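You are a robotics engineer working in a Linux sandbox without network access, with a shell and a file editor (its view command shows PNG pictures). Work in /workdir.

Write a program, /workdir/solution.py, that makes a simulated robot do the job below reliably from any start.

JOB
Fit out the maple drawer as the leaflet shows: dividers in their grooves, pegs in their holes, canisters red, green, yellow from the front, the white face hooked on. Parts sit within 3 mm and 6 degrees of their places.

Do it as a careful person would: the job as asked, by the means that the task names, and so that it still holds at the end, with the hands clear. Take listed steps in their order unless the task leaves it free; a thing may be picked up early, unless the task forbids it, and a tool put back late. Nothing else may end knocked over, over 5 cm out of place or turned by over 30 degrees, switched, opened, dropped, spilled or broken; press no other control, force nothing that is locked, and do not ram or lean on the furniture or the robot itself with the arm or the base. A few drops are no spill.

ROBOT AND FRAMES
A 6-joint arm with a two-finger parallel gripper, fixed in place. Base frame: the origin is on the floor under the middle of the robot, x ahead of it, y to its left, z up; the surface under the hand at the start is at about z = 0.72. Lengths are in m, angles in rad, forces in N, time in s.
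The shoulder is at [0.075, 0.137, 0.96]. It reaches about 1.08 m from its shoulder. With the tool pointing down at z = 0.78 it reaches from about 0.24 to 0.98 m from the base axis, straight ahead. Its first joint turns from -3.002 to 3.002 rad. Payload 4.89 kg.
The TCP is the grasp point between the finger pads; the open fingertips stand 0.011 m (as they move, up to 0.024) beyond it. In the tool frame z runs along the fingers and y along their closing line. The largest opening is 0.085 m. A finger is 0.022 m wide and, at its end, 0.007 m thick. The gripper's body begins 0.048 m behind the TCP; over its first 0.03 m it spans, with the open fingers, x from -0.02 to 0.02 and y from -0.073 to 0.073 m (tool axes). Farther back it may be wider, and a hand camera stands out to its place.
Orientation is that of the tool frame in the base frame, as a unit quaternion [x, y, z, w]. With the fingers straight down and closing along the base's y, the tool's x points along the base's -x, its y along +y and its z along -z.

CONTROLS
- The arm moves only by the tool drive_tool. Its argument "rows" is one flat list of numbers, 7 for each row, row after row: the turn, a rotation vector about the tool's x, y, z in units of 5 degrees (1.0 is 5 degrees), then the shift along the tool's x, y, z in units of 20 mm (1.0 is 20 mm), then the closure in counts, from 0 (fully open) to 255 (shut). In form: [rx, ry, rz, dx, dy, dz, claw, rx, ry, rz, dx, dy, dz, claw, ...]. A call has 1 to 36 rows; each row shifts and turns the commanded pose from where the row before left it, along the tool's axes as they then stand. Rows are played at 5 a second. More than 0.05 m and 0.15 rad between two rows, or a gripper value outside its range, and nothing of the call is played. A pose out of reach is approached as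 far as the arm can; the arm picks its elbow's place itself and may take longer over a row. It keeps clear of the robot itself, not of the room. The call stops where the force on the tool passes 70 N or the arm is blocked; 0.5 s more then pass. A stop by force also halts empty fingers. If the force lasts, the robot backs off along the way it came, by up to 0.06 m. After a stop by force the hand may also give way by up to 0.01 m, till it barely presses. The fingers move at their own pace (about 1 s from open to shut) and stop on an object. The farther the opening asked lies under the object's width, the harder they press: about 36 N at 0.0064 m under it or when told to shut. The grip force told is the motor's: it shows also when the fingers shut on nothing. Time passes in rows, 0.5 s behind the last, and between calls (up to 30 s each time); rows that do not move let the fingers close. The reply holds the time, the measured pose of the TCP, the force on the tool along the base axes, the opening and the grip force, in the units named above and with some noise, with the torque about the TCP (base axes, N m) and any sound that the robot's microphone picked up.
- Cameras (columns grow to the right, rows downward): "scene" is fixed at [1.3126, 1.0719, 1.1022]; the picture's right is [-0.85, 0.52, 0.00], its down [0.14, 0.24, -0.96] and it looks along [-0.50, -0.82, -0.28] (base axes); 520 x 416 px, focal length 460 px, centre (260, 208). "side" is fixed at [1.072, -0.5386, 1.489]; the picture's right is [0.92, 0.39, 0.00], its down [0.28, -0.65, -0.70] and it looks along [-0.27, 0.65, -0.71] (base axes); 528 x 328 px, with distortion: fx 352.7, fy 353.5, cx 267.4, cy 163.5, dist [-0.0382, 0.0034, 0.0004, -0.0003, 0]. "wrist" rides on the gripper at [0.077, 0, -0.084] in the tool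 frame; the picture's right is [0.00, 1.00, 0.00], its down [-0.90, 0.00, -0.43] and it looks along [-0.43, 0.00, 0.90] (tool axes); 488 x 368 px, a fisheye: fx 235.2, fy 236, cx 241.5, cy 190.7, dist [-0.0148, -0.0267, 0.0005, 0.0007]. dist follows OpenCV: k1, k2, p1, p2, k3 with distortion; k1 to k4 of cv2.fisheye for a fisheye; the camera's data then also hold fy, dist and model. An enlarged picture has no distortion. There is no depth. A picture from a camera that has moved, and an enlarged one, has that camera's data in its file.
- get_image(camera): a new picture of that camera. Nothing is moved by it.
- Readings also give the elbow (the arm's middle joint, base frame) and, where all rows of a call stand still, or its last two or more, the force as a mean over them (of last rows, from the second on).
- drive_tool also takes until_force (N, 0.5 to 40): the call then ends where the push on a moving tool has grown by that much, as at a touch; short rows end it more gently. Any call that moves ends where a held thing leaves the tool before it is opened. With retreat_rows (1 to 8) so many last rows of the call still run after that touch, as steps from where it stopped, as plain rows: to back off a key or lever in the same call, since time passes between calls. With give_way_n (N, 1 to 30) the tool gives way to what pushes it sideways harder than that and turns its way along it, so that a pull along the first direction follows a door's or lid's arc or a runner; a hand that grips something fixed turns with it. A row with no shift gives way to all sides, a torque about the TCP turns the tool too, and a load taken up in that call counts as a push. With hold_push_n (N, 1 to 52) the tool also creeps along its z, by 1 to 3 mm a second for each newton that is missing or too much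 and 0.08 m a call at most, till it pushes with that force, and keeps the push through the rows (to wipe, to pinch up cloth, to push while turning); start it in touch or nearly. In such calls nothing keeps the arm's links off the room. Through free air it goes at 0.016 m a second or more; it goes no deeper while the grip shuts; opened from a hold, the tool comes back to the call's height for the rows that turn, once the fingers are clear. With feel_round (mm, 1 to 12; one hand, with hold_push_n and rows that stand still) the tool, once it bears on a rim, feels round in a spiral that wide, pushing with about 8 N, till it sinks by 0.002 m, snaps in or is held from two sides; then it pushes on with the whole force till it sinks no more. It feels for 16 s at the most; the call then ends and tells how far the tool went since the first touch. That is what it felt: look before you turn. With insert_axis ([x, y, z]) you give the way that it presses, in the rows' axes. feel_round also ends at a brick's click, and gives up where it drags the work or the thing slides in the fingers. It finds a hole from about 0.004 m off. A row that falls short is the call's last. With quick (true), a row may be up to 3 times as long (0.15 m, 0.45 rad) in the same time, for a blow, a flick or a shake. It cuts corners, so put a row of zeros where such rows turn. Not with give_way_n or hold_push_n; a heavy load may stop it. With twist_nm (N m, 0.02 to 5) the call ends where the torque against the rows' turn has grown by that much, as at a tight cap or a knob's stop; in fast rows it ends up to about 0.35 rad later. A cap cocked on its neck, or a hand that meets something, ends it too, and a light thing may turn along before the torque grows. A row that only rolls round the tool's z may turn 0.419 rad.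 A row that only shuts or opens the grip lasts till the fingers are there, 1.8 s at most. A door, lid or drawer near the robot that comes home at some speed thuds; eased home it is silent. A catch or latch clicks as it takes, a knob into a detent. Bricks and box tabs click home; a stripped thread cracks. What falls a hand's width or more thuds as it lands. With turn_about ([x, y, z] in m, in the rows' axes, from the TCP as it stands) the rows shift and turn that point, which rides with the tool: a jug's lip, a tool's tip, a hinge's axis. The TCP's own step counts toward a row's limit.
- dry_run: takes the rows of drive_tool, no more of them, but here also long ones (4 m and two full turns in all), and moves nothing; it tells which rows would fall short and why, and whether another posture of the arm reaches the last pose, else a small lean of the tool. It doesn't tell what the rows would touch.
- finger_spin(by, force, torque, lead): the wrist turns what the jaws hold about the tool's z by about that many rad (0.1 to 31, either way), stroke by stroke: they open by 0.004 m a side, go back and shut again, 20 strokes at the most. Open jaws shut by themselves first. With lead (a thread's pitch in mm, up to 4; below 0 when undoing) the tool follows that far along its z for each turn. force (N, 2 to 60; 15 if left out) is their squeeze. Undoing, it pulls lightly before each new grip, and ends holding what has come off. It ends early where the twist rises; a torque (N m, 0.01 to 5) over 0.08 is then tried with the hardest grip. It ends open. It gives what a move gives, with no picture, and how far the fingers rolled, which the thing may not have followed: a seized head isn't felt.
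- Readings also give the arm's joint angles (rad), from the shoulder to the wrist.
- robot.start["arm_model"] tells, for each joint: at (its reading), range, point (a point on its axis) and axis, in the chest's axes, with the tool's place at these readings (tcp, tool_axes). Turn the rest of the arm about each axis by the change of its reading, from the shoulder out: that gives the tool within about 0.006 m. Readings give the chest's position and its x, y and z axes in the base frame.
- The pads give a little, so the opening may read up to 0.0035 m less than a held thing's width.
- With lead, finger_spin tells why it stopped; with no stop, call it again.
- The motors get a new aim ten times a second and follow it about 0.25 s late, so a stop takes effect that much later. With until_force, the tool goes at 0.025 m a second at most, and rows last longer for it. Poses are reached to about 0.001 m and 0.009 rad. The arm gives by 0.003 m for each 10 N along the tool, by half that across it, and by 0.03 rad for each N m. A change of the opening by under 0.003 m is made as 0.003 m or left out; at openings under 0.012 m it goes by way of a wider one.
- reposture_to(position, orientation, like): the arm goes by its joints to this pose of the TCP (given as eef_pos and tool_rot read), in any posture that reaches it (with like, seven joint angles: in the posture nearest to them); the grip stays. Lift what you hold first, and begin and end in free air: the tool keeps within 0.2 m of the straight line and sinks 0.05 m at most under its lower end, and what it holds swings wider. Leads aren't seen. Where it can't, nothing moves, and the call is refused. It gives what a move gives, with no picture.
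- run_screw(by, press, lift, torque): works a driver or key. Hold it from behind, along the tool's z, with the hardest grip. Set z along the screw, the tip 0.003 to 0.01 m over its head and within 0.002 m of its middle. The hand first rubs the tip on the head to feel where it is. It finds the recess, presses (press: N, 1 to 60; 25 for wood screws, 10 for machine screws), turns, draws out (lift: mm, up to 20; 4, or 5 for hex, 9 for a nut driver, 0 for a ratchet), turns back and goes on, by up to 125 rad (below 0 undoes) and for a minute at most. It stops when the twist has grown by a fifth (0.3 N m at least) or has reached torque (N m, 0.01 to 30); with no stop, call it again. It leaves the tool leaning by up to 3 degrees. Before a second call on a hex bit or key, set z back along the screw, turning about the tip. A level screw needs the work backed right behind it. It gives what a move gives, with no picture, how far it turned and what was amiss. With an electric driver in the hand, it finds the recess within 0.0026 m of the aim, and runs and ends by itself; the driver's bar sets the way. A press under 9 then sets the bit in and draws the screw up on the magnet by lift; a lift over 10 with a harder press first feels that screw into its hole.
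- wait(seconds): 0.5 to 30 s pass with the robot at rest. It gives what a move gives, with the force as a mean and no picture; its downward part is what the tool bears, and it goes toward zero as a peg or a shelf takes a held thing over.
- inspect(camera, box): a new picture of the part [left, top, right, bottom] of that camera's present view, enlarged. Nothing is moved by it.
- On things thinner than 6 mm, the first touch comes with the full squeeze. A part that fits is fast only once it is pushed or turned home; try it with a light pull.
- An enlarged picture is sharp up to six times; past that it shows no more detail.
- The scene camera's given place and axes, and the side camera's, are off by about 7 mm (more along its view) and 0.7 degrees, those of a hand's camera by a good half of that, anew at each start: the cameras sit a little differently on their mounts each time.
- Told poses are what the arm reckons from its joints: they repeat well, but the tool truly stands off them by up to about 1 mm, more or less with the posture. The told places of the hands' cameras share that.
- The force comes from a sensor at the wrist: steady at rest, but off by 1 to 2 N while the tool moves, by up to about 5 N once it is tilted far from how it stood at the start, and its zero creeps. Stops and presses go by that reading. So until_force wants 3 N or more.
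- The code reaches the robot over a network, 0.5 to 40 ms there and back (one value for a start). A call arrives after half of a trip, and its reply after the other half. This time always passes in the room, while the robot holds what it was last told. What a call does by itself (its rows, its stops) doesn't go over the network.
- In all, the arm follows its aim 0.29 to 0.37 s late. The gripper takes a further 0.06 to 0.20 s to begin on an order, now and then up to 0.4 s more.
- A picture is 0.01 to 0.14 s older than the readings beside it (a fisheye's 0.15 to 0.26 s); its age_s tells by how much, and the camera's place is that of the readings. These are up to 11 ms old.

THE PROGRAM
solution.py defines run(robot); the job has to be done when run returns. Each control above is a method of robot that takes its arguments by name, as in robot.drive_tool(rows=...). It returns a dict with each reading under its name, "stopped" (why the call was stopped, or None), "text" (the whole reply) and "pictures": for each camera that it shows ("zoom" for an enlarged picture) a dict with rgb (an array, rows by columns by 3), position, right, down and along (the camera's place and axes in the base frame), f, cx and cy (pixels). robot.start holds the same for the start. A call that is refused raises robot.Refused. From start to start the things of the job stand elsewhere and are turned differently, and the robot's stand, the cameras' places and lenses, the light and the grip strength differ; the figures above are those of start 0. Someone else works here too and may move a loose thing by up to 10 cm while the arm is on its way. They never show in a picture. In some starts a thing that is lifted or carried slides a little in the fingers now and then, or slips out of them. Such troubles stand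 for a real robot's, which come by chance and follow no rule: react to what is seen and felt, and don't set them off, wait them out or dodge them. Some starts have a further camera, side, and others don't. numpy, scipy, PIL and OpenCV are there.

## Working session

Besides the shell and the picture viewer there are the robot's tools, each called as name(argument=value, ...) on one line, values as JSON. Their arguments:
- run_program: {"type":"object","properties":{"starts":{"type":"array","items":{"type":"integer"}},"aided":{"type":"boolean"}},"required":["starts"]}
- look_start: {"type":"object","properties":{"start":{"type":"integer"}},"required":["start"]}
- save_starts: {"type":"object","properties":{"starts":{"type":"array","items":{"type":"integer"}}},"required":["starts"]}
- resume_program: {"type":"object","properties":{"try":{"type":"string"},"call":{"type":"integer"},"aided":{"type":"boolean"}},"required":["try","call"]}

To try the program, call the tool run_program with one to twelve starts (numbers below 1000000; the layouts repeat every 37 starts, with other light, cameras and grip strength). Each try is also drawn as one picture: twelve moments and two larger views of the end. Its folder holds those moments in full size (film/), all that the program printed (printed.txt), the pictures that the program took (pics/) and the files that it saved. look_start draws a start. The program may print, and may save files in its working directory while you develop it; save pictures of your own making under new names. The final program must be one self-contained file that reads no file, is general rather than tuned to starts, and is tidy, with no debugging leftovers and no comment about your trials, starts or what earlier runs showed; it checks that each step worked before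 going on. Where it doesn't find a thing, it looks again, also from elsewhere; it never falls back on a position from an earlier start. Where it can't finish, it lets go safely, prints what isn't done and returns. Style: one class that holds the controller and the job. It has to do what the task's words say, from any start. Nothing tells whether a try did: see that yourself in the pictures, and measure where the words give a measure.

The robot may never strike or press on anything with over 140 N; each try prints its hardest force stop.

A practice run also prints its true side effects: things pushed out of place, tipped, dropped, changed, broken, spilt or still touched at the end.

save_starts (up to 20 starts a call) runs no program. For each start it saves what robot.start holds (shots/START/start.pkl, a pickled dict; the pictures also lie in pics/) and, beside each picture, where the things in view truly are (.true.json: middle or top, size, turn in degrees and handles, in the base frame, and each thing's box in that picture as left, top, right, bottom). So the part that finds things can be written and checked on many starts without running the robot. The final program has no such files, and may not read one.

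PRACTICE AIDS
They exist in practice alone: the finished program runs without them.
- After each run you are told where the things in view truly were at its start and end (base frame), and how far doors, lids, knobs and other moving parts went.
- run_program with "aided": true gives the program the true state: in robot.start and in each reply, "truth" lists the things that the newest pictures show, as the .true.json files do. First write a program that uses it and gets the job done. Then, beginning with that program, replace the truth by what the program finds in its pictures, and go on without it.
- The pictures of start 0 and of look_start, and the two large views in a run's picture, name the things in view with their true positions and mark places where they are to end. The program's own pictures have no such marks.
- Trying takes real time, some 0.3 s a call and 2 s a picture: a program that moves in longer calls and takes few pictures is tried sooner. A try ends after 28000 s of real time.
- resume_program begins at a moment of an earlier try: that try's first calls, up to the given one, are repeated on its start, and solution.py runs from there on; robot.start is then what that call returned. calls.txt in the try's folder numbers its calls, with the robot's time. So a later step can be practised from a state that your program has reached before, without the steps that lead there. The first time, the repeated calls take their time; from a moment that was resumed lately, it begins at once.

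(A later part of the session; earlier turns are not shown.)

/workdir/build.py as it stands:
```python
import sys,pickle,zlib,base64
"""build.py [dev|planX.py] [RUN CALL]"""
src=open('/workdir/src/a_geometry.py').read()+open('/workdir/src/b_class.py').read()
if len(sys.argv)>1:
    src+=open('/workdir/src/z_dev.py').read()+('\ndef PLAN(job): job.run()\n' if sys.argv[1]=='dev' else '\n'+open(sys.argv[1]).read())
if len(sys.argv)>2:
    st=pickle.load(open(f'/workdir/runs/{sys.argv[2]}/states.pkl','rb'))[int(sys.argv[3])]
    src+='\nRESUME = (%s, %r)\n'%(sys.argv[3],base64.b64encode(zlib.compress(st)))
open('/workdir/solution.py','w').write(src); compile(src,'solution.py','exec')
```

```bash
cd /workdir && sed -n 420,840p src/b_class.py
```

```text
            self.search_drawer()
            if apart(before, self.drawer)[0] < 2:
                self.clarity = found.quality - 0.08
            raise RuntimeError("the drawer had to be looked for again")
        self.note_drawer(found.pose)

    def search_drawer(self):
        def judge(view, found):
            fits = [fit([view], self.drawer_model, pose, (5, 5, 0, 0, 0, 2), reaches=(4, 2, 1, 0.5),
                        blockers=self.blockers(None)) for _, pose in found]
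            best = max(fits, key=lambda item: item.quality)
            return best.pose if best.quality > 0.55 else None

        self.rise(60)
        pose = self.search(self.drawer_model, self.drawer, 130, 45, judge)
        if pose is None:
            raise RuntimeError("the drawer was not found")
        self.note_drawer(pose)

    def note_drawer(self, pose):
        for part in self.parts:
            if part.done:
                part.pose = pose @ inv(self.drawer) @ part.pose
        self.drawer = pose

    def look_at_leaflet(self):
        outline = corners(((-150, -320, 0), (130, 320, 0))) + corners(((-110, -320, 265), (0, 320, 265)))
        return self.look(carried(self.leaflet, outline))

    def find_leaflet(self, view):
        """Tells whether the leaflet shows clearly in this picture, and notes its likeliest pose."""
        options, spread = [], (10, 10, 0.3, 0.05, 0.05, 3)
        for _, pose in scan(view, self.leaflet_model, self.leaflet, 150, 25):
            pose = fit([view], self.leaflet_model, pose, spread, reaches=(8, 4)).pose
            pose = slide([view], self.leaflet_model, pose, 1, 90)
            options.append(fit([view], self.leaflet_model, pose, spread, reaches=(8, 4, 2)))
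        best = max(options, key=lambda found: found.quality)
        if best.quality > 0.25:
            self.leaflet = levelled(best.pose)
        return best.quality > 0.5

    def search_leaflet(self):
        self.aim_fingers(85)
        for x, y in ((220, 0), (270, 70), (240, -70)):
            self.travel(self.within_reach(self.leaflet @ frame(x, y, 520, pitch=20) @ DOWN))
            if self.find_leaflet(self.look_at_leaflet()):
                return
        raise RuntimeError("the leaflet was not found")

    # ------------------------------------------------------ finding the parts

    def search(self, model, around, reach, turns, judge):
        """Looks for a thing near a pose, from one place after another, till judge accepts a find."""
        for distance, yaw, x, y in ((330, 0, 0, 0), (280, 50, 30, 60), (280, -50, -30, -60), (420, 0, -80, 0)):
            self.view_from(carried(around, (x, y, 60)), distance, self.bearing(around) + yaw)
            view = self.look_round(around, reach + 60, reach + 60, 0)
            found = judge(view, scan(view, model, around, reach, turns))
            if found is not None:
                return found
        return None

    def find_in_holder(self, part):
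        """Finds the rack or the block by the parts that still stand in it."""
        parts = [other for other in self.parts if other.kind == part.kind and other.slot is not None]
        box = (x0, y0, _), (x1, y1, top) = self.HOLDER_BOXES[part.kind][0]
        edges = rectangle(x0, x1, y0, y1, top) if part.kind == "peg" else []
        model = joined([(other.model, other.slot) for other in parts], *edges)
        around = self.holders.get(part.kind, self.drawer @ frame(40 if part.kind == "divider" else -150, -350))
        pose = self.search(model, around, 130, 90, lambda _, found: found[0][1] if found[0][0] > 0.25 else None)
        if pose is None:
            raise RuntimeError(f"the {part.name} was not found")
        self.holders[part.kind] = pose
        self.ground += list(carried(pose, corners(box)))
        for other in parts:
            other.pose = pose @ other.slot

    def measure(self, view, part, pose):
        """Fits a part that stands or lies about at that pose."""
        blockers, pivot = self.blockers(part), frame(*carried(pose, middle_of(part.model)))
        spread = (5, 5, 0.2, 0.05, 0.05, 0 if part.kind == "peg" and abs(pose[2, 2]) > 0.99 else 4)
        if part.kind in ("divider", "face"):
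            pose = fit([view], part.model, pose, spread, (3, 1.5), blockers, pivot).pose
            pose = slide([view], part.model, pose, 0, 20, blockers)
        return fit([view], part.model, pose, spread, (3, 2, 1, 0.5), blockers, pivot)

    def find_loose(self, part):
        """Finds a canister or the face, and notes where the others of them stand."""
        def best_in(view, thing, found):
            if found[0][0] < 0.2:
                return None
            fits = [(score, self.measure(view, thing, pose)) for score, pose in found]
            score, best = max(fits, key=lambda item: item[0] * item[1].quality)
            return best.pose if best.quality > 0.45 else None

        def stand(thing):
            return shifted(around, z=6 if thing is self.face else 0)

        def judge(view, found):
            for other in self.canisters + [self.face]:
                if other is not part and not other.done:
                    pose = best_in(view, other, scan(view, other.model, stand(other), 230, 90))
                    if pose is not None:
                        self.note(other, pose)
            if found[0][0] < 0.2:
                return None
            near = self.look_round(found[0][1], part.size[0] / 2 + 25, part.size[1] / 2 + 35, part.size[2])
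            return best_in(near, part, scan(near, part.model, found[0][1], 25, 180 if part is self.face else 90))

        around = self.drawer @ frame(-40, 330)
        pose = self.search(part.model, stand(part), 230, 90, judge)
        if pose is None:
            raise RuntimeError(f"the {part.name} was not found")
        self.note(part, pose)

    def note(self, part, pose):
        part.pose = levelled(pose)
        self.ground.append(pose[:3, 3])
        if part is self.face:
            self.holders["face"] = part.pose

    def surroundings(self, part, wide=False):
        """What lies round a part that has strayed: plain surfaces, and things that may have its colour."""
        low, high = self.known_table()
        table = self.TABLE_BOX if wide else ((*low, -100), (*high, 0))
        plain, others = self.fixtures() + [(table, frame(z=TABLE))], self.loose_things(part) + self.leaflet_obstacles()
        if part is self.face:
            # It can cover its rest, and would then be taken for that.
            rest = self.HOLDER_BOXES["face"][0]
            return [solid for solid in plain if solid[0] is not rest], others + [(rest, self.holders["face"])]
        return plain, others

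    def find_strayed(self, part):
        """Finds a part that fell, moved or didn't go in, however it lies."""
        self.rise(max(TABLE + 170 - self.aim[2, 3], 0))
        last, before = part.trail[-1][:2, 3], part.trail[-2:][0][:2, 3]
        back = (before - last) * min(1, 60 / (np.linalg.norm(before - last) + 1))
        seen = []
        for wide, middle in product((False, True), (last + back, before, self.drawer[:2, 3], part.trail[0][:2, 3])):
            if all(wide != other or np.linalg.norm(middle - place) > 90 for other, place in seen):
                seen.append((wide, middle))
                reach, around = 240 if wide else 170, frame(*middle, TABLE)
                views = self.views_round((*middle, TABLE + 30), reach + 130, lambda: self.look_round(around, reach, reach, 70))
                guesses = part.trail[-2:] + [self.drawer @ part.place]
                found = hunt(views, part.model, middle, reach + 30, *self.surroundings(part, wide), guesses)
                if found[0][0] > 0.02 and self.study(part, found[0][1]):
                    return
        raise RuntimeError(f"the {part.name} was not found")

    def study(self, part, pose):
        """Looks from close by at what may be a part. Tells whether it is, and notes how it lies."""
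        middle, (plain, others) = carried(pose, middle_of(part.model)), self.surroundings(part, wide=True)
        part.pose = pose
        try:
            views = self.views_round(middle, 170 + 0.4 * max(part.size), lambda: self.look_at(part, pose, 35))
        finally:
            part.pose = None
        score, pose = hunt(views, part.model, middle, 30, plain, others, [pose])[0]
        found = right_way_up(views, part.model, pose, as_blockers(plain + others))
        if score < 0.03 or found.quality < 0.4:
            return False
        part.pose, part.slot = found.pose, None
        if part.kind == "peg":
            part.pose = part.pose @ frame(yaw=np.degrees(np.arctan2(part.pose[2, 1], part.pose[2, 0])))
        part.done = self.is_in_place(part)
        return True

    def is_in_place(self, part):
        offsets = [inv(self.drawer @ part.place) @ part.pose @ twin for twin in part.twins]
        return any(np.linalg.norm(offset[:3, 3]) < 2 and offset[2, 2] > 0.998
                   and (part.kind == "peg" or abs(heading(offset)) < 4) for offset in offsets)

    def lose(self, part):
        """Forgets where a part is, keeping that as a clue."""
        part.trail.append(part.pose)
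        part.pose = None

    def locate(self, part):
        if not self.has_strayed(part):
            try:
                return self.find_loose(part) if part.slot is None else self.find_in_holder(part)
            except RuntimeError:
                if not part.trail:
                    raise
        return self.find_strayed(part)

    # ------------------------------------------------------- taking them up

    @staticmethod
    def has_strayed(part):
        return len(part.trail) > 1

    def grips(self, part, pose):
        """Ways to hold a part for putting it in."""
        def tilted(x, z, tilt):
            return grip_at(x - 12 * np.sin(np.radians(tilt)), z, tilt)

        length, width, top = part.size
        if part.kind == "peg":
            return [hold(2 * rise, grip_at(0, top - 3 + rise), opening) for rise in (0, 7, 13) for opening in (32, 24)]
        if part.kind == "canister":
            return [hold(abs(tilt), tilted(0, top + 0.5 + abs(tilt) / 5, tilt), 72)
                    for tilt in (0, 10, -10, 20, -20, 30, -30)]
        if part is self.face:
            offsets, found = (0,), [hold(tilt, tilted(0, top + tilt / 5, tilt), 40) for tilt in (0, 5, 10)]
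        else:
            offsets = (-22,) if length < 200 else (0, -14) if len(part.model.telltales) else (0, -15, -30)
            found = [hold(tilt + (2 * rise - x) / 8, tilted(x, top - 4 + rise + tilt / 4, tilt), 20)
                     for x, tilt, rise in product(offsets, (0, 5, 10, 15), (0, 5, 10, 14, 17))]
        if self.has_strayed(part):
            # A board that lies or leans is taken askew by its top edge, and turns into line as the fingers shut.
            for x, tilt, lean, below in product(offsets, (0, 10), (10, 20, 28, 35), (8, 18, 28.5, 37, 45)):
                found += [hold(30 + (lean / 13) ** 2 - x / 8 + abs(below - 28.5) / 4 + tilt,
                               tilted(x, top + 7.5, tilt), width + 8 + 2 * below * np.sin(np.radians(lean)),
                               frame(z=top - below, roll=roll) @ frame(z=below - top)) for roll in (lean, -lean)]
        return found

    def pinches(self, part, pose):
        """Ways to get hold of a canister that stands too far off to be gripped for putting it in."""
        away = self.bearing(pose) - heading(pose)
        return [hold(abs(askew) + inset + turn / 9 + 2 * rise,
                     grip_at(-inset, part.size[2] - 9 + rise, tilt, side) @ frame(yaw=turn), 85, frame(yaw=askew))
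                for side, askew in product((0, 90), range(-24, 25, 6))
                if np.cos(np.radians(side + askew - away)) > 0.5
                for tilt, inset, turn, rise in product((15, 25, 35, 39, 43, 47, 51, 56), (0, 8, 15), (0, 180), (0, 6))]

    def holds(self, part, pose, rest):
        """Any ways to get hold of a part, however it lies, in which it can be left at rest."""
        middle, half = middle_of(part.model), np.ptp(part.model.cloud, axis=0) / 2
        core, least = half - (1 if part.ledge is not None else 5), 20 if part.kind == "peg" else 32
        around = [(box, inv(pose) @ where) for box, where in self.obstacles(but=part)
                  if clearances(carried(pose, [middle]), [(box, where)])[0] < 130 + half.max()]
        around.append((self.TABLE_BOX, inv(rest)))
        own = [(box, frame()) for box in (part.body, *part.model.boxes)]
        yaws = (0, 10, 20) if part.kind == "peg" else (0, 90, 180, 270)
        sides = [frame(*middle, yaw=yaw) for yaw in yaws] + [frame(*middle, roll=roll) for roll in (90, -90)]
        pitches = [frame(pitch=pitch) for pitch in range(0, 360, 15)]
        for side in sides:
            width = 16 if part.kind == "peg" and side[2, 2] > 0.5 else 2 * half @ abs(side[:3, 1])
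            turns = [turn for turn in side @ pitches if max(slant(pose @ turn), slant(rest @ turn)) < 68]
            if width > 70 or not turns:
                continue
            tip = fingertip(width)
            pads = np.array(lattice((-10, 10, 21), (0, 0, 1), (tip - 36, tip, 37)))
            deepest = [turn @ frame(share * across, 0, min(deep + 4, 20) - tip)
                       for turn in turns for across, _, deep in [half @ abs(turn[:3, :3])]
                       for share in (0, 0.2, -0.2, 0.45, -0.45, 0.7, -0.7)]
            for spare in (14, 7):
                wide = hand_beads(width + spare)
                for grasp in backed_off(deepest, [(np.r_[wide, hand_beads(width)], around), (wide, own)]):
                    touch = carried(grasp, pads) - middle
                    touch = touch[(abs(touch) <= core).all(1)]
                    if len(touch) >= least:
                        steep = max(slant(pose @ grasp), slant(rest @ grasp))
                        cost = steep / 4 + 1200 / len(touch) + np.linalg.norm(touch.mean(0)) / 4 - spare / 2
                        yield hold(cost, grasp, width + spare)

    def choose(self, part, grips, rest=None):
        """The cheapest of the grips that leaves room where the part is taken, and at its place or at a rest."""
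        options, obstacles, body, best = [], self.obstacles(but=part), box_beads(part.body), None
        for pose in (part.pose @ twin for twin in part.twins):
            for option in grips(part, pose):
                tool = pose @ option.grip
                roll = abs((heading(tool @ DOWN) - self.bearing(tool) + 190) % 360 - 180)
                whim = 6 * self.random.random() * max(self.setbacks - 1, 0)
                option.cost += slant(tool) / 3 + (roll / 55) ** 3 + whim
                option.pose, option.rest = pose, rest
                options += [option] * (slant(tool) < 72)
        sunk, refusals = min(gap(moved_beads(part.pose, body), obstacles), 0) - 2, []
        for option in sorted(options, key=lambda option: option.cost):
            if best and option.cost > best.cost:
                break
            hand, tool = hand_beads(option.opening), option.pose @ option.grip
            poses = [tool, shifted(tool, z=16), *between(tool, hover_over(tool), 3)]
            if (any(self.room(pose, hand, obstacles) < 2 for pose in poses)
                    or gap(moved_beads(shifted(tool, z=part.lift) @ inv(option.grasp), body), obstacles) < sunk):
                continue
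            option.cost += max(0, 35 - gap(arm_beads(self.base, tool), self.leaflet_obstacles())) / 2
            if best and option.cost >= best.cost or sum(apart(option.grasp, one)[1] < 5 for one in refusals) > 1:
                continue
            if rest is None:
                best = option if self.placing(part, option.grasp) else best
            elif next(self.spots(part, option.pose, option.grasp, rest), None) is None:
                refusals.append(option.grasp)
            else:
                best = option
        return best

    def way_to_take(self, part):
        """A grip by which a part can be put in, or else left where it is handier; None if there is none."""
        ways, standing = [(self.grips, None)], part.kind == "canister" and part.pose[2, 2] > 0.99
        if standing:
            ways.append((self.pinches, frame()))
        if self.has_strayed(part) or not standing:
            ways += [(partial(self.holds, rest=rest), rest) for rest in self.rests(part)]
        return next(filter(None, (self.choose(part, *way) for way in ways)), None)

    def is_hidden(self, part):
        """Whether most of a part lies behind other things, seen from where the camera is."""
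        eye, points = (self.tool @ self.mount)[:3, 3], carried(part.pose, box_beads(part.body)[:, :3])
        behind = [hidden(carried(inv(where), eye), carried(inv(where), points), np.array([box], float))
                  for box, where in self.things(but=part)]
        return np.any(behind, axis=0).mean() > 0.8

    def check_place(self, part):
        """Looks at a part from close by. Tells how far off it was thought to be, or None if it isn't there."""
        before, upright = part.pose, part.pose[2, 2] > 0.99
        if self.is_hidden(part):
            return 0.0
        if upright:
            view = self.look_round(before, part.size[0] / 2 + 14, part.size[1] / 2 + 14, part.size[2])
            guesses = [scan(view, part.model, before, 12, 0 if part.kind == "peg" else 6, count=1)[0][1], before]
        else:
            view, guesses = self.look_at(part, before, 14), [before]
        found = max((self.measure(view, part, pose) for pose in guesses), key=lambda item: item.quality)
        if found.quality < (0.3 if self.has_strayed(part) else 0.5):
            self.lose(part)
            return None
        part.pose = found.pose
        distance, angle = apart(before, part.pose)
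        return max(distance, 1.5 * angle)

    def take(self, part, choice):
        """Looks at a part from just above it and takes it, if it is where it was thought to be."""
        part.pose = choice.pose
        self.aim_fingers(choice.opening)
        self.travel(hover_over(part.pose @ choice.grip))
        offset = self.check_place(part)
        if offset is None or offset > 6:
            return
        skew = frame(y=-np.median(self.skews or [0]))
        tool = part.pose @ choice.grip @ skew
        above = hover_over(tool)
        self.drive([above] + between(above, tool, 3)[:1])
        reached = self.drive([tool], pace=5, until_force=5)
        if not reached and apart(self.tool, tool)[0] < 3:
            reached = self.drive([self.aim @ frame(z=-1.5)], still=2)
        x, _, z = (inv(tool) @ self.tool)[:3, 3]
        width, widest = (self.width_of(part, grip) for grip in (choice.grasp, choice.grip))
        if reached:
            self.set_fingers(0)
        if not reached or not width - 3.5 < self.opening < widest + 4:
            self.set_fingers(choice.opening)
            self.drive([above])
            self.lose(part)
            raise RuntimeError(f"the fingers did not shut on the {part.name}")
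        self.held, self.grasp, self.rest = part, choice.grasp @ skew @ frame(x, 0, z), choice.rest
        part.trail.append(part.pose)
        part.slot = None
        reachable = arm_beads(self.base, shifted(self.aim, z=part.lift)) is not None
        self.glide([shifted(self.aim, z=part.lift if reachable else 16)], pace=22)
        if self.opening > width + 3:
            self.grasp = choice.grip @ inv(choice.grasp) @ self.grasp

    @staticmethod
    def width_of(part, grasp):
        """How wide a part is between the fingers."""
        across = abs(grasp[:3, 1])
        return 16.0 if part.kind == "peg" and across[2] < 0.5 else float(across @ part.size)

    def release_width(self, part, grasp):
        return min(self.width_of(part, grasp) + (33 if part.kind == "canister" else 16), 85)

    # ------------------------------------- what lies badly or is out of reach

    def rests(self, part):
        """Poses over the table that bring a part nearer to standing upright, the best first."""
        def lying(**turn):
            pose = frame(**turn) @ frame(z=-part.size[2] / 2)
            solid = [point for box in (part.body, *part.model.boxes) for point in corners(box)]
            return shifted(pose, z=-carried(pose, solid)[:, 2].min())

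        if part.pose[2, 2] > 0.95:
            return [frame()]
        if part is self.face:
            return [frame(), lying(roll=130)]
        if part.kind == "divider":
            # One that lies flat can be taken by its top edge only where that juts out, as on the drawer's rim.
            return [frame(), shifted(lying(roll=90), z=RIM), lying(roll=90), lying(roll=130)]
        return [frame(), lying(pitch=90), lying(roll=90)]

    def known_table(self):
        """Two corners of the table top as far as things have been seen to stand on it."""
        return np.min(self.ground, 0)[:2] - 30, np.max(self.ground, 0)[:2] + 30

    def table_spots(self, part, here, grasp, rest):
        """Poses on the bare table. Those that are near, take little turning and have room round them come first."""
        low, high = self.known_table()
        cells = np.stack(np.meshgrid(*map(np.arange, low, high - (50, 0), (5, 5)), [TABLE + 3], indexing="ij"), -1)
        waiting = [(np.add(other.body, [[-45], [45]]), other.pose) for other in self.parts
                   if other is not part and not other.done and other.pose is not None and self.has_strayed(other)]
        space = clearances(cells.reshape(-1, 3), self.things(but=part) + self.leaflet_obstacles() + waiting)
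        space, centres = np.pad(space.reshape(cells.shape[:2]), 1), cells[::4, ::4].reshape(-1, 3)[:, :2]
        radii = np.hypot(*(centres - self.base[:2]).T)
        centres = centres[(radii > 430) & (radii < 885)]
        swings = np.degrees(np.arctan2(*(centres - self.base[:2]).T[::-1])) - self.bearing(here)
        outline = lattice(*((low, high, int((high - low) / 25) + 2) for low, high in zip(*part.body)))
        options, unturned = [], heading(here @ grasp) - heading(rest @ grasp)
        for turn in range(-180, 180, 20):
            points = centres[:, None] + carried(frame(yaw=unturned + turn) @ rest, outline)[:, :2]
            rows, columns = np.clip(((points - low) / 5).round().astype(int) + 1, 0, np.subtract(space.shape, 1)).T
            room = space[rows, columns].min(0)
            costs = np.hypot(*(centres - here[:2, 3]).T) + 1.5 * abs(turn - swings / 2) + 4 * np.maximum(60 - room, 0)
            options += [(cost, *centre, unturned + turn) for cost, centre in zip(costs[room > 22], centres[room > 22])]
        options.sort()
        for index in np.unique((np.linspace(0, 1, 200, endpoint=False) ** 3 * len(options)).astype(int))[:len(options)]:
            _, x, y, yaw = options[index]
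            yield frame(x, y, TABLE, yaw) @ rest

    def spots(self, part, here, grasp, rest):
        """Poses in which a part that is held so can be left at rest and taken again, the best first."""
        if rest[2, 3] > RIM and part.kind == "divider":
            found = [self.drawer @ frame(yaw=yaw) @ frame(x, -156) @ rest for yaw in (0, 180) for x in (0, -30, 30)]
        else:
            found = self.table_spots(part, here, grasp, rest)
        obstacles, hand = self.obstacles(but=part), hand_beads(self.release_width(part, grasp))
        lean = twist(np.r_[0, 0, part.size[2], 0.6 * np.cross((0, 0, 1), rest[2, :3])])
        for spot in found:
            again = [shifted(spot @ lean @ grip_at(0, 0, yaw=yaw), z=15) for yaw in (0, 180)]
            tools = spot @ grasp, hover_over(spot @ grasp), shifted(spot @ grasp, z=70)
            if (all(self.room(tool, hand, obstacles) > 1 for tool in tools)
                    and (rest[2, 2] < -0.5 or any(self.room(tool, hand_beads(85), obstacles) > 4 for tool in again))):
```

```bash
cd /workdir && sed -n 840,1260p src/b_class.py; cat src/z_dev.py
```

```text
                    and (rest[2, 2] < -0.5 or any(self.room(tool, hand_beads(85), obstacles) > 4 for tool in again))):
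                yield spot

    def set_down(self, part, rest):
        """Leaves the held part at rest, or else back where it was taken."""
        for spot in [*islice(self.spots(part, self.pose_of(part), self.grasp, rest), 12), part.pose]:
            path = self.route(self.aim, shifted(spot @ self.grasp, z=20))
            if path:
                self.glide(path)
                self.drive([shifted(spot @ self.grasp, z=-3)], pace=3, until_force=4)
                self.let_go(part, spot, hover_over(self.aim), self.release_width(part, self.grasp))
                if abs(spot[2, :3]).max() < 0.99:
                    self.lose(part)
                return
        raise RuntimeError(f"there is no place to leave the {part.name}")

    def would_help(self, part, *changes):
        """Whether there would be a way to take a part with these (part, pose) changes."""
        before = [(other, other.pose) for other, _ in changes]
        for other, pose in changes:
            other.pose = pose
        choice = self.way_to_take(part)
        for other, pose in before:
            other.pose = pose
        return choice is not None

    def drags(self, part):
        """Poses of the shut fingers on top of a part, each with a shift that both are free to make; short ones first."""
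        obstacles, hand, (low, high) = self.obstacles(but=part), hand_beads(0), self.known_table()
        solid = np.concatenate([moved_beads(part.pose, box_beads(box)) for box in (part.body, *part.model.boxes)])
        middle = carried(part.pose, middle_of(part.model))
        top = solid[np.hypot(*(solid[:, :2] - middle[:2]).T) < 12, 2].max()
        tools = [frame(*middle[:2], top, toward, lean) @ frame(z=25, yaw=self.bearing(part.pose) - toward + yaw) @ DOWN
                 for lean in (0, 15, 28) for toward in range(0, 360 if lean else 1, 45)
                 for yaw in (0, 30, -30, 60, -60, 90, -90, 135, -135)]
        tools = [tool for tool in tools if min(self.room(shifted(tool, z=z), hand, obstacles) for z in (0, 25)) > 2]
        sunk = min(gap(solid, obstacles), 0) - 1.5
        ways = [frame(yaw=heading(self.drawer) + angle)[:2, 0] for angle in range(0, 360, 15)]
        for length in (15, 35, 70, 110, 150):
            steps = np.linspace(0, length, length // 7 + 2)
            ways = [way for way in ways if (low < middle[:2] + length * way).all()
                    and (middle[:2] + length * way < high - (60, 20)).all()
                    and all(gap(solid + (*step * way, 0, 0), obstacles) > sunk for step in steps)]
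            for way in sorted(ways, key=lambda way: self.random.random())[:8]:
                tool = next((tool for tool in tools if all(self.room(shifted(tool, *step * way), hand, obstacles) > 2
                                                           for step in steps[::-2])), None)
                if tool is not None:
                    yield tool, length * way

    def drag(self, part, tool, shift):
        """Draws a part along under the shut fingers, following it down if it sinks."""
        self.aim_fingers(0)
        self.travel(shifted(tool, z=25))
        self.lose(part)
        free, count = self.force, int(np.linalg.norm(shift) / 20) + 1
        for step in range(1, count + 1):
            if not self.pressed(free):
                self.drive([shifted(self.aim, z=tool[2, 3] - 12 - self.aim[2, 3])], pace=3, until_force=3)
                self.drive([shifted(self.aim, z=-2.5)], still=2)
            if not self.drive([shifted(self.aim, *shift / count)], pace=5, still=2, until_force=15):
                break
        part.trail.append(shifted(part.trail[-1], *shift * step / count))
        self.glide([shifted(self.aim, z=25)], pace=12)

    def make_room(self, part):
        """For a part that there is no way to take: moves it, a part that waits next to it, or the leaflet."""
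        body = moved_beads(part.pose, box_beads(part.body))
        gaps = [(gap(body, [(other.body, other.pose)]), other) for other in self.parts
                if other is not part and not other.done and other.pose is not None]
        near = [other for distance, other in sorted(gaps, key=lambda item: item[0]) if distance < 60]
        if near and self.has_strayed(part) and self.would_help(part, *((other, None) for other in near)):
            for other in near:
                choice = self.choose(other, self.grips, None if other.model is part.model else frame())
                if choice:
                    return self.take(other, choice)
        drags = list(self.drags(part)) if self.has_strayed(part) else []
        for tool, shift in drags:
            if self.would_help(part, (part, shifted(part.pose, *shift))):
                return self.drag(part, tool, shift)
        aside = self.leaflet_aside(part)
        if aside is not None:
            return self.move_leaflet(aside)
        if not drags:
            raise RuntimeError(f"there is no way to grip the {part.name}")
        return self.drag(part, *drags[self.random.integers(len(drags))])

    def leaflet_path(self, goal):
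        """The leaflet's way to a place: back, along the table, and forward. None if something is in it."""
        back = min(self.leaflet[0, 3], goal[0, 3])
        path = [shifted(pose, x=back - pose[0, 3]) for pose in (self.leaflet, goal)] + [goal]
        stand, things = box_beads(((-96, -210, 0), (98, 210, 6))), self.things()
        needed = min(14.0, gap(moved_beads(self.leaflet, stand), things) - 2,
                     gap(moved_beads(self.leaflet_home, stand), things) - 2)
        steps = [step for one, other in zip([self.leaflet] + path, path) for step in between(one, other, 8)]
        return path if all(gap(moved_beads(step, stand), things) > needed for step in steps) else None

    def leaflet_aside(self, part):
        """The nearest place for the leaflet that leaves the arm room to take the part, if there is one."""
        def helps(pose):
            self.leaflet = pose
            choice, self.leaflet = self.way_to_take(part), here
            return choice is not None

        here = self.leaflet
        for along in range(160, 401, 40) if helps(shifted(here, z=2000)) else ():
            goals = (shifted(self.leaflet_home, -back, -along) for back in range(0, 121, 10))
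            goal = next((goal for goal in goals if self.leaflet_path(goal)), None)
            if (goal is not None and goal[1, 3] < here[1, 3] - 25 and helps(shifted(goal, y=40))
                    and self.leaflet_grip(self.leaflet_path(goal)) is not None):
                return goal
        return None

    def leaflet_grip(self, path):
        """A grip on the leaflet's top edge that the arm can follow along the path."""
        steps = [step for one, other in zip([self.leaflet] + path, path) for step in between(one, other, 6)]
        for lean, y, turn in product((0, 25, -25), (0, 60, 120, -60, 170), (90, -90)):
            grip = frame(-55, y, 263, pitch=-30.4) @ frame(z=-8, roll=lean) @ frame(yaw=turn) @ DOWN
            arms = [(arm_beads(self.base, step @ grip @ frame(z=-back)), step) for step in steps for back in (0, 60)]
            if all(arm is not None and gap(arm, [(box, step @ pose) for box, pose in self.LEAFLET_BOXES]) > 25
                   for arm, step in arms):
                return grip
        return None

    def move_leaflet(self, goal):
        """Carries the leaflet to that place, just off the table."""
        for _ in range(5):
            self.search_leaflet()
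            distance, angle = apart(self.leaflet, goal)
            if distance < 20 and angle < 6:
                return
            path = self.leaflet_path(goal)
            grip = path and self.leaflet_grip(path)
            if grip is None:
                break
            self.aim_fingers(50)
            self.travel(self.leaflet @ grip @ frame(z=-60))
            self.drive([self.leaflet @ grip @ frame(z=-42)])
            if self.drive([self.leaflet @ grip], pace=5, until_force=4):
                self.set_fingers(0)
                lifted = [shifted(pose, z=4) @ grip for pose in [self.leaflet] + path]
                self.drive(lifted + [goal @ grip], pace=14, still=1)
                self.leaflet = levelled(self.tool @ inv(grip))
            self.set_fingers(50)
            self.drive([self.aim @ frame(z=-60)], pace=20)
        raise RuntimeError("the leaflet could not be moved")

    # ------------------------------------------------------- putting them in

    def stages(self, part):
        """Heights over its place at which a part has to pass something, highest first."""
        if part.kind == "divider":
            return (RIM - FLOOR,) if part.size[0] > 200 else (RIM - FLOOR, 45, 22.5)
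        return {"peg": (11,), "canister": (RIM - FLOOR - 4, 42), "face": (19,)}[part.kind]

    def over_place(self, part, way, height, out=0.0):
        """A part's pose at a height over its place. way is a turn, and a lean about the front rim."""
        turn, lean = way
        hinge = frame(106, 0, RIM, pitch=-lean) @ frame(out - 106, 0, height - RIM)
        return self.drawer @ hinge @ part.place @ frame(yaw=turn)

    def release_height(self, part, grip):
        """How high over its place the face is let go, so that the fingers stay off the rim."""
        if part is not self.face:
            return 0.0
        tips = carried(part.place @ grip, [(x, 0, 24) for x in (-11, 11)])
        return max(RIM + 2 - tips[:, 2].min(), 0.0)

    def placing(self, part, grip):
        """The way in which a part that is held so can be put in, if there is one."""
        turns = {"peg": (0, 90, -90), "canister": (0, 180)}.get(part.kind, (0,))
        ways = [(turn, lean) for lean in (range(0, 13, 2) if part is self.face else (0,)) for turn in turns]
        ways.sort(key=lambda way: (way[1], (self.over_place(part, way, 0) @ grip)[0, 0]))
        obstacles, hand = self.obstacles(but=part), hand_beads(part.size[1] + 8)
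        needed = -2 if self.held else 0
        for way in ways:
            out = 11 * (part is self.face)
            places = ((self.release_height(part, grip), 0), (self.stages(part)[0] + 14, out),
                      (RIM - part.place[2, 3] + 16, out))
            if all(self.room(self.over_place(part, way, *place) @ grip, hand, obstacles) > needed for place in places):
                return way
        return None

    def round_the_back(self, goal):
        """Stops that keep a peg from passing over the compartments, which are too narrow for the fingers."""
        (x, y, _), end = carried(inv(self.drawer), self.aim[:3, 3]), inv(self.drawer) @ goal
        if self.held.kind != "peg" or y > 40 or abs(x) < 112 and y > -162:
            return []
        places = [(-150, -200)] * bool(x > -130) + [(-150, end[1, 3])]
        return [self.drawer @ shifted(end, *(place - end[:2, 3])) for place in places]

    def level(self, part):
        """Presses the held part on the rim, which sets it level and tells how deep it is held."""
        self.travel(self.drawer @ part.ledge @ self.grasp @ frame(z=-25))
        self.track_drawer()
        stand = self.drawer @ part.ledge
        self.drive([stand @ self.grasp @ frame(z=-18)])
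        free = self.force
        self.press(13, 14)
        held, pads = self.pose_of(part), frame(*self.grasp[:3, 3])
        grasp = pads @ frame(pitch=-np.degrees(np.arcsin(held[2, 0]))) @ inv(pads) @ self.grasp
        height = (self.tool @ inv(grasp))[2, 3] - stand[2, 3] + 0.5
        bore = self.force[2] - free[2] > 6 and -12 < height < 30
        if bore:
            self.grasp = shifted(grasp, z=height)
        slack = self.grasp[2, 3] - part.size[2]
        if bore and slack > 8:
            self.grip_deeper(part, slack)
            bore = False
        self.glide([shifted(self.aim, z=20)])
        return bore

    def grip_deeper(self, part, depth):
        """Takes a new hold of a part that stands on the rim, the fingers staying close round it."""
        self.aim, self.held = self.tool, None
        self.set_fingers(part.size[1] + 6)
        self.drive([shifted(self.aim, z=-depth)], pace=5)
        self.set_fingers(0)
        self.held, self.grasp = part, shifted(self.grasp, z=-depth)

    def sight(self, part):
        """Looks at the held part and at the drawer, to tell how they stand to each other."""
        length, width, top = part.size
        held = self.pose_of(part)
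        if part.ledge is not None:
            end = max(-length / 2 - 10, -137)
            points = corners(((end, -18, top), (self.grasp[0, 3], 18, top))) + [(end, 0, 0)]
        else:
            points = corners(((-length / 2 - 14, -width / 2 - 14, -8), (length / 2, width / 2 + 14, top)))
        view = self.look(carried(held, points))
        before = view.tool @ inv(self.grasp)
        if part.ledge is not None:
            spread, pads = (3, 0.5, 0.02, 0.01, 0.01, 0.02), before @ frame(*self.grasp[:3, 3])
            pose = fit([view], part.model, before, spread, reaches=(2, 1), pivot=pads).pose
            pose = slide([view], part.model, pose, 0, 9)
        else:
            spread, pads = (0.7, 0.3, 4, 0.03, 2, 0 if part.kind == "peg" else 0.05), view.tool
            pose = slide([view], part.model, before @ frame(z=-8), 2, 12)
        found = fit([view], part.model, pose, spread, reaches=(2, 1, 0.5, 0.5), pivot=pads)
        if found.quality > 0.3:
            self.grasp = inv(found.pose) @ view.tool
            if part.kind == "divider":
                self.skews.append(-self.grasp[1, 3])
        self.track_drawer()

    def pressed(self, free):
        """Whether the held part bears on something, against the readings in free air."""
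        return self.force[2] - free[2] > 2.0

    def wiggle(self, pose, radius):
        """Circles outward round a pose and comes back to it."""
        angles = np.arange(1, 8 * int(np.ceil(radius / 0.7)) + 1) * np.pi / 4
        sizes = np.minimum(radius, 0.6 + radius * angles / angles[-1])
        path = [shifted(pose, size * np.cos(angle), size * np.sin(angle)) for size, angle in zip(sizes, angles)]
        self.drive(path + [pose], still=3)

    def put_in(self, part):
        """Lowers the held part into its place and lets go. Tells whether it went as deep as it should."""
        out = 8.0 if part is self.face else 0.0
        hover = self.stages(part)[0] + {"divider": 6, "peg": 6, "canister": 9, "face": 12}[part.kind]
        clear = max(hover, RIM - part.place[2, 3] + 14)

        def tool_at(height, out=0.0):
            return self.over_place(part, way, height, out) @ self.grasp

        for attempt in range(5):
            if part.ledge is not None and not self.level(part):
                continue
            way = self.placing(part, self.grasp)
            if way is None:
                break
            # A divider's end shows best beyond the rim, against the table.
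            above = self.over_place(part, way, clear, out) @ frame(-34 * (part.kind == "divider")) @ self.grasp
            free = self.force
            self.travel(above, self.round_the_back(above))
            if part.ledge is not None and self.pressed(free):
                self.glide([shifted(self.aim, z=20)])
                continue
            self.sight(part)
            self.glide([tool_at(clear, out), tool_at(hover, out)])
            if clear > hover + 20:
                self.sight(part)
            if out:
                self.drive([tool_at(hover - 3)], pace=3, still=3)
            if self.pass_stages(part, tool_at, 1.4 + 0.5 * attempt):
                lowest = self.release_height(part, self.grasp)
                self.drive([tool_at(lowest - (0 if out else 3))], pace=5, still=2, until_force=14)
                short = self.tool[2, 3] - tool_at(lowest)[2, 3]
                if short < min(self.stages(part)[-1] / 2.5, 10):
                    self.let_go(part, self.over_place(part, (way[0], 0), 0), tool_at(max(hover, 45)))
                    return abs(short) < 2
            self.glide([tool_at(hover), tool_at(clear + 10, out)], pace=12)
        self.rest = frame()
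        raise RuntimeError(f"the {part.name} did not go in")

    def pass_stages(self, part, tool_at, radius):
        """Goes a little past each narrow place, and feels for the way where the part bears on an edge."""
        free = self.force
        for height in self.stages(part):
            self.drive([tool_at(height + 2.5), tool_at(height - 3)], pace=7, still=3)
            if self.pressed(free):
                self.wiggle(tool_at(height - 3), radius)
                self.drive([tool_at(height - 4.5)], still=3)
                if self.pressed(free):
                    return False
        return True

    def let_go(self, part, pose, above, opening=None):
        self.held, part.pose = None, pose
        part.trail.append(pose)
        self.set_fingers(opening or self.opening + 9)
        self.glide([above], pace=30)

    def feel_height(self, part):
        """Presses on a part with the shut fingers. Tells how far it stands above its place."""
        top = (-22 if part in self.dividers[3:] else 0, 0, part.size[2])
        tips = grip_at(top[0], top[2] - 3)
        way = self.placing(part, tips)
        if way is None:
            raise RuntimeError(f"the {part.name} can't be felt")
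        touch = rigid(carried(self.drawer @ part.place, top), (self.over_place(part, way, 0) @ tips)[:3, :3])
        self.aim_fingers(0)
        self.travel(touch @ frame(z=-48))
        self.press(8, 14)
        height = carried(self.tool, (0, 0, 24))[2] - touch[2, 3]
        self.glide([touch @ frame(z=-48)])
        return height

    def settle_face(self):
        """Eases the face to and fro till its hooks are down in their notches. Tells whether they are."""
        for reach in (2.5, 3.5, 4.5, None):
            height, above = self.feel_height(self.face), self.aim
            if height < 2.5 or reach is None:
                return abs(height) < 2.5
            self.set_fingers(self.face.size[1] + 14)
            self.glide([above @ frame(z=36 - max(height - 6, 0))], pace=8)
            self.set_fingers(0)
            rest = shifted(self.aim, z=-4)
            self.drive([rest @ frame(x) for x in (0, reach, -reach, 0)] + [shifted(rest, z=-3)], pace=1, still=2)
            self.set_fingers(self.face.size[1] + 14)
            self.glide([above])

    # ------------------------------------------------------------- the job

    def shows_in_place(self, part):
        """Whether a picture from here shows the part where it was put."""
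        view = self.look_round(part.pose, part.size[0] / 2 + 12, part.size[1] / 2 + 12, part.size[2])
        spread = (1.5, 1.5, 0.3, 0.05, 0.05, 0 if part.kind == "peg" else 1.5)
        found = fit([view], part.model, part.pose, spread, reaches=(3, 1.5, 0.7, 0.5), blockers=self.blockers(part))
        distance, angle = apart(found.pose, part.pose)
        return found.quality > 0.4 and distance < 3 and angle < 5

    def is_seated(self, part, went_deep):
        """Checks a part that was just put in: by sight, and by touch where that leaves a doubt."""
        if part is self.face:
            return self.settle_face()
        if self.shows_in_place(part) and (went_deep or part.kind == "canister"):
            return True
        return part.kind != "canister" and abs(self.feel_height(part)) < 2

    def work_on(self, part):
        """Takes the next step that a part needs, which may be with another that is in its way."""
        held, lost = self.held, [other for other in self.parts if other.pose is None and other.trail]
        if held and self.rest is not None:
            self.set_down(held, self.rest)
        elif held:
            held.done = self.is_seated(held, self.put_in(held))
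            if not held.done:
                self.lose(held)
        elif lost or part.pose is None:
            self.locate(lost[0] if lost else part)
        elif choice := self.way_to_take(part):
            self.take(part, choice)
        else:
            self.make_room(part)

    def fit_part(self, part):
        self.setbacks = 0
        for _ in range(60):
            try:
                self.work_on(part)
            except RuntimeError as trouble:
                print(f"{part.name}: {trouble}")
                self.setbacks += 1
                if self.held and self.rest is None and self.setbacks % 3 == 0:
                    self.rest = frame()
            if part.done or self.setbacks > 6:
                break
        return part.done

    def tidy_up(self):
        if self.held:
            self.set_down(self.held, frame() if self.rest is None else self.rest)
        if self.leaflet_home is not None and apart(self.leaflet, self.leaflet_home)[0] > 20:
            self.move_leaflet(self.leaflet_home)

    def run(self):
        try:
            self.survey()
            for part in self.parts:
                if not part.done and not self.fit_part(part):
                    break
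            self.tidy_up()
        except RuntimeError as trouble:
            print(trouble)
        self.rise(100)
        missing = [part.name for part in self.parts if not part.done]
        print("Not done: " + ", ".join(missing) if missing else "The drawer is fitted out.")


def run(robot):
    DrawerFitter(robot).run()


# ======== development hooks ========
import pickle, time, traceback
LOG = []; STATES = {}; RESUME = None
def _show(P):
    e = Rotation.from_matrix(P[:3, :3]).as_euler('ZYX', degrees=True); return '(%.2f %.2f %.2f|%.2f %.2f %.2f)' % (*P[:3, 3], *e)
def _slim(v):
    return {k: x for k, x in vars(v).items() if k != 'image'}
_fit = fit
def fit(views, model, pose, spread, *a, **k):
    k = {**dict(zip(('reaches', 'blockers', 'pivot'), a)), **k}
    r = _fit(views, model, pose, spread, **k)
    if QUIET: return r
    LOG.append(dict(kind='fit', views=[_slim(v) for v in views], model=vars(model), pose=pose, spread=spread, k=k, out=r.pose, quality=r.quality))
    if VERBOSE: print('    fit', model.colour, [v.n for v in views], 'q%.2f' % r.quality, _show(r.pose), 'd', _show(inv(pose) @ r.pose))
    return r
_scan = scan
def scan(view, model, around, reach, turns, count=3):
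    r = _scan(view, model, around, reach, turns, count)
    LOG.append(dict(kind='scan', views=[_slim(view)], model=vars(model), pose=around, reach=reach, turns=turns, out=r[0][1], all=r))
    if VERBOSE: print('    scan', model.colour, view.n, [round(s, 2) for s, _ in r], _show(r[0][1]))
    return r
VERBOSE = True; QUIET = False
_hunt, _rwu = hunt, right_way_up
def hunt(views, model, *a):
    global QUIET; QUIET = True; t = time.process_time(); r = _hunt(views, model, *a); QUIET = False
    LOG.append(dict(kind='hunt', views=[_slim(v) for v in views], model=vars(model), args=a, out=r[0][1], all=r, k={'blockers': as_blockers(a[2] + a[3])}))
    print('  hunt', [v.n for v in views], [round(s, 2) for s, _ in r[:4]], _show(r[0][1]), '%.0fs' % (time.process_time() - t)); return r
def right_way_up(views, model, pose, blockers):
    global QUIET; QUIET = True; r = _rwu(views, model, pose, blockers); QUIET = False
    LOG.append(dict(kind='flip', views=[_slim(v) for v in views], model=vars(model), pose=pose, out=r.pose, quality=r.quality, k={'blockers': blockers}))
    print('  flip q%.2f' % r.quality, _show(r.pose)); return r
class Spy:
    def __init__(s, robot): s.robot, s.start, s.Refused, s.n, s.t, s.truth = robot, robot.start, robot.Refused, 0, robot.start['time'], robot.start.get('truth')
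    def __getattr__(s, name):
        def call(**k):
            r = getattr(s.robot, name)(**k); s.n += 1; s.t = r.get('time', s.t)
            if r.get('truth'): s.truth = r['truth']
            if name == 'inspect': s.pic = r['pictures']['zoom']
            elif 'eef_pos' in r:
                print('  #%d t%.1f %s%s' % (s.n, s.t, name if name != 'drive_tool' else '%dr' % (len(k['rows']) // 7), ''.join(' %s=%s' % i for i in k.items() if i[0] != 'rows')), np.round(np.array(r['eef_pos']) * 1000, 1), 'F', r.get('mean force', r['contact_force']), 'T', r['torque'], 'w%.1f' % (1000 * r['gripper_width']), (r['stopped'] or '')[:70], *[l for l in r['text'].split('\n') if 'sound' in l or 'heard' in l or 'felt' in l])
            return r
        return call
def _wrap(name):
    f = getattr(DrawerFitter, name)
    def g(self, *a, **k):
        if name in ('fit_part', 'find_strayed', 'make_room'):
            STATES[self.robot.n] = pickle.dumps({k: v for k, v in vars(self).items() if k not in ('robot', 'play')}); print('STATE', self.robot.n)
        print('>', name, *[x.name for x in a if hasattr(x, 'name')], 't%.0f' % self.robot.t); r = f(self, *a, **k)
        if name in ('sight', 'level'): print('  grasp', _show(self.grasp @ DOWN), 'drawer', _show(self.drawer), r, 'held', _show(self.pose_of(self.held)))
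        if name == 'sight' and self.robot.truth:
            t = min(self.robot.truth, key=lambda t: np.linalg.norm(1000 * np.array(t['centre']) - self.tool[:3, 3])); print('  TRUTH', t['name'], t['centre'], t['yaw'], t['tilt'], t['foot_top_z'])
        if name == 'survey': print('  drawer', _show(self.drawer), 'lens', _show(self.lens), 'leaflet', _show(self.leaflet), 'mount', _show(self.mount))
        if name in ('shows_in_place', 'check_place'): print('  =', r, 'q%.2f' % LOG[-1]['quality'], _show(inv(LOG[-1]['pose']) @ LOG[-1]['out']))
        if name == 'search_leaflet': print('  leaflet', _show(self.leaflet), [(t['centre'], t['yaw']) for t in self.robot.truth or [] if t['name'] == 'leaflet'])
        if name == 'take': print('  took' if self.held else '  not taken', 'cost %.0f open %.0f slant %.0f' % (a[1].cost, a[1].opening, slant(a[1].pose @ a[1].grip)), 'grip', _show(a[1].grip @ DOWN), 'rest', a[1].rest is not None and _show(a[1].rest))
        if name == 'drag': print('  dragged', _show(a[1]), np.round(a[2]))
        if name == 'set_down': print('  left', _show(a[0].trail[-1]))
        if name in ('study', 'set_down') and self.robot.truth:
            P = a[0].pose if a[0].pose is not None else a[1] if name == 'study' else a[0].trail[-1]; c = carried(P, np.mean(a[0].body, 0))
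            ts = [t for t in self.robot.truth if a[0].name.split()[-1] in t['name'] or a[0].kind in t['name']]; ts = [t for t in ts if 'block' not in t['name'] and 'rack' not in t['name'] and 'rest' not in t['name']]
            if ts:
                t = min(ts, key=lambda t: np.linalg.norm(1000 * np.array(t['centre']) - c))
                print('  CHECK', a[0].name, r, 'rel', np.round(carried(inv(self.drawer), c)), 'tilt %.0f' % np.degrees(np.arccos(np.clip(P[2, 2], -1, 1))), '|', t['name'], 'err', np.round(c - 1000 * np.array(t['centre']), 1), 'tilt', t['tilt'])
        return r
    setattr(DrawerFitter, name, g)
for _n in ('survey', 'locate', 'take', 'put_in', 'sight', 'wiggle', 'level', 'fit_part', 'is_seated', 'let_go', 'make_room', 'drag', 'move_leaflet', 'find_strayed', 'study', 'set_down', 'settle_face', 'grip_deeper', 'search_drawer', 'search_leaflet', 'shows_in_place', 'check_place'):
    if hasattr(DrawerFitter, _n): _wrap(_n)
_look = DrawerFitter.look
PICS = {}
def _look2(self, *a, **k):
    v = _look(self, *a, **k); v.n = self.robot.n; PICS[v.n] = cv2.imencode('.png', self.robot.pic['rgb'])[1]; return v
DrawerFitter.look = _look2
def run(robot):
    import sys; out = sys.stdout; sys.stdout = open('dev.txt', 'w', buffering=1)
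    spy = Spy(robot); t = time.time()
    if RESUME:
        job = DrawerFitter.__new__(DrawerFitter); vars(job).update(pickle.loads(__import__('zlib').decompress(__import__('base64').b64decode(RESUME[1])))); job.robot = spy; spy.n = RESUME[0]; DrawerFitter.survey = lambda s: None
    else:
        job = DrawerFitter(spy); job.fisheye = {**job.fisheye, 'rgb': np.zeros_like(job.fisheye['rgb'][:, :, :1])}
    try:
        PLAN(job)
    except Exception:
        traceback.print_exc(file=__import__('sys').stdout); print('TRUTH', spy.truth)
    pickle.dump((LOG, PICS), open('log.pkl', 'wb')); pickle.dump(STATES, open('states.pkl', 'wb'))
    sys.stdout.close(); sys.stdout = out; print(*[l[:110] for l in open('dev.txt') if l[0] not in ' >S' and not l.startswith('TRUTH')][-6:], sep='')
    print('END t%.0f real %.0f done' % (spy.t, time.time() - t), ''.join('x' if p.done else '-' for p in job.parts))
```

```bash
cd /workdir && export OMP_NUM_THREADS=1 OPENBLAS_NUM_THREADS=1 && cp -r src src_v8 && python3 build.py && ls runs | tail -20 && tail -60 runs/028_start32/dev.txt | cut -c1-220; cat st.py t28.py ed.py
```

```text
026_start49
026_start52
026_start54
027_start32
027_start33
027_start35
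027_start36
027_start55
027_start56
027_start57
027_start58
027_start59
027_start60
027_start61
027_start62
028_start32
028_start36
028_start57
028_start62
029_start57
  #245 t354.8 13r [641.  609.1 833.1] F [0.83, 0.34, 0.09] T [0.05, 0.12, 0.0] w72.6 
> check_place green canister t355
    scan green 246 [0.85] (640.24 607.04 719.45|-40.23 0.00 0.00)
    fit green [246] q0.68 (639.85 608.39 719.95|-40.79 -0.01 -0.02) d (-1.17 0.78 0.50|-0.57 -0.01 -0.02)
    fit green [246] q0.69 (639.85 608.39 719.95|-40.80 -0.01 -0.02) d (-0.36 -0.17 0.50|-0.57 -0.01 -0.02)
  = 0.8574437053792452 q0.69 (-0.36 -0.17 0.50|-0.57 -0.01 -0.02)
  #247 t355.9 2r [641.1 609.2 819. ] F [1.0, 1.0, 0.4] T [-0.15, 0.15, 0.01] w72.6 
  #248 t357.9 7r until_force=5 [640.8 609.  787.7] F [0.9, 0.7, 0.8] T [-0.1, 0.13, 0.02] w72.6 
  #249 t359.7 1r [640.8 609.  787.9] F [0.61, 0.54, 0.79] T [-0.08, 0.09, 0.01] w52.1 
  #250 t360.9 3r [640.7 609.  808. ] F [0.83, 0.41, -0.64] T [-0.11, 0.19, 0.0] w52.1 
  took cost 3 open 72 slant 0 grip (0.00 0.00 68.50|0.00 0.00 0.00) rest False
> put_in green canister t361
  #251 t365.1 17r [765.7 235.2 878.8] F [1.05, 0.49, -0.97] T [-0.09, 0.11, 0.02] w52.1 
> sight green canister t365
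    fit green [252] q0.61 (765.31 234.65 810.75|-0.28 0.03 -0.08) d (0.12 0.08 0.48|-0.01 0.03 0.00)
    fit maple [253] q0.96 (765.72 229.41 719.53|-0.03 0.00 -0.01) d (0.26 -0.24 -0.00|-0.03 -0.00 0.00)
  grasp (0.17 0.55 68.27|0.01 -0.03 -0.00) drawer (765.72 229.41 719.53|-0.03 0.00 -0.01) None held (765.31 234.65 810.75|-0.28 0.03 -0.08)
  #254 t366.6 4r [765.8 235.3 870.2] F [0.73, 0.63, -0.82] T [-0.06, 0.05, 0.0] w52.1 
  #255 t368.2 5r [765.8 235.2 858.6] F [0.78, 0.92, -0.83] T [-0.12, 0.12, 0.02] w52.1 
  #256 t370.2 7r [766.2 235.3 834.8] F [1.19, 0.74, -0.71] T [-0.11, 0.2, 0.02] w52.1 
  #257 t373.0 11r until_force=14 [765.7 235.8 795.8] F [-0.35, -1.28, 5.99] T [0.11, 0.22, 0.03] w52.1 
> let_go green canister t373
  #258 t374.6 1r [765.8 235.8 795.8] F [1.0, -0.38, 0.24] T [0.07, 0.13, 0.02] w61.2 
  #259 t376.2 5r [765.3 235.7 870.2] F [1.39, 0.04, 0.19] T [-0.01, 0.31, -0.01] w61.2 
> is_seated green canister t376
> shows_in_place green canister t376
    fit green [260] q0.79 (765.30 235.21 728.11|-0.37 -0.02 -0.00) d (-0.42 0.90 0.58|-0.34 -0.02 0.01)
  = True q0.79 (-0.42 0.90 0.58|-0.34 -0.02 0.01)
STATE 260
> fit_part yellow canister t376
> take yellow canister t376
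  #261 t381.4 22r [845.3 613.5 835.8] F [1.06, -0.41, -0.55] T [0.13, 0.15, 0.07] w72.6 
> check_place yellow canister t381
    scan yellow 262 [0.88] (861.72 626.10 719.51|-139.87 0.00 0.00)
    fit yellow [262] q1.00 (862.08 627.18 720.26|-140.03 -0.00 -0.00) d (-0.97 -0.58 0.75|-0.15 -0.00 -0.00)
    fit yellow [262] q1.00 (862.08 627.17 720.26|-140.03 -0.00 -0.00) d (-0.16 0.38 0.75|-1.31 -0.00 -0.00)
  = 1.968037255468459 q1.00 (-0.16 0.38 0.75|-1.31 -0.00 -0.00)
  #263 t382.5 2r [849.6 616.9 823.2] F [0.1, -0.1, -0.7] T [0.11, -0.03, 0.01] w72.6 
  #264 t384.3 6r until_force=5 [857.1 623.6 794.5] F [1.0, -0.6, -0.5] T [0.15, 0.1, 0.07] w72.6 
  #265 t386.3 1r [857.5 623.5 794.9] F [1.14, -0.3, -0.35] T [0.17, 0.15, 0.1] w52.1 
  #266 t387.6 3r [857.3 623.3 810.5] F [0.97, -0.16, -1.06] T [0.06, 0.14, 0.03] w52.1 
  took cost 80 open 72 slant 30 grip (6.00 0.00 74.50|0.00 30.00 0.00) rest False
> put_in yellow canister t388
yellow canister: there is no clear way for the arm
> put_in yellow canister t388
yellow canister: there is no clear way for the arm
> put_in yellow canister t388
yellow canister: there is no clear way for the arm
> set_down yellow canister t388
yellow canister: there is no place to leave the yellow canister
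> set_down yellow canister t388
yellow canister: there is no place to leave the yellow canister
> set_down yellow canister t388
yellow canister: there is no place to leave the yellow canister
> set_down yellow canister t388
yellow canister: there is no place to leave the yellow canister
> set_down yellow canister t388
there is no place to leave the yellow canister
  #267 t418.8 3r [857.3 623.3 810.5] F [0.89, -0.23, -1.05] T [0.08, 0.15, 0.05] w52.1 
Not done: yellow canister, white face
from devlib import *
exec(open('/workdir/src/b_class.py').read())
def state(run,call=None):
    S=pickle.load(open(f'/workdir/runs/{run}/states.pkl','rb')); 
    j=DrawerFitter.__new__(DrawerFitter); vars(j).update(pickle.loads(S[call or max(S)])); j.holders={k:v[1] if isinstance(v,tuple) else v for k,v in j.holders.items()}; return j
from st import *
import json,glob
class Rep:
    Refused=KeyError
    def __init__(s,run,i):
        s.start=pickle.load(open(f'shots/{i}/start.pkl','rb')); s.pics=sorted(glob.glob(f'runs/{run}/pics/*zoom.png'))
    def inspect(s,**k):
        f=s.pics.pop(0); d=json.load(open(f[:-3]+'json')); d['rgb']=cv2.imread(f)[:,:,::-1]; print(f,d['position'],k); return {'pictures':{'zoom':d}}
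r=Rep('027_start36',36); j=DrawerFitter(r)
def play(rows,**o): j.tool=j.aim; print('drive',show(j.aim)); return True
j.play=play
rt=j.route
def route(a,b):
    print('route',show(a),show(b),j.room(a,j.hand(),j.obstacles()),j.room(b,j.hand(),j.obstacles()),j.leaflet is not None and show(j.leaflet)); return rt(a,b)
j.route=route
try: j.survey()
except Exception as e: print(repr(e))
class Ed:
    def __init__(s,f): s.f=f; s.s=open(f).read()
    def sub(s,a,b):
        assert s.s.count(a)==1,(s.s.count(a),a); s.s=s.s.replace(a,b)
    def all(s,a,b):
        assert a in s.s,a; s.s=s.s.replace(a,b)
    def span(s,a,b,new):
        i=s.s.index(a); k=s.s.index(b,i); s.s=s.s[:i]+new+s.s[k:]
    def save(s): compile(s.s,s.f,'exec'); open(s.f,'w').write(s.s)
```

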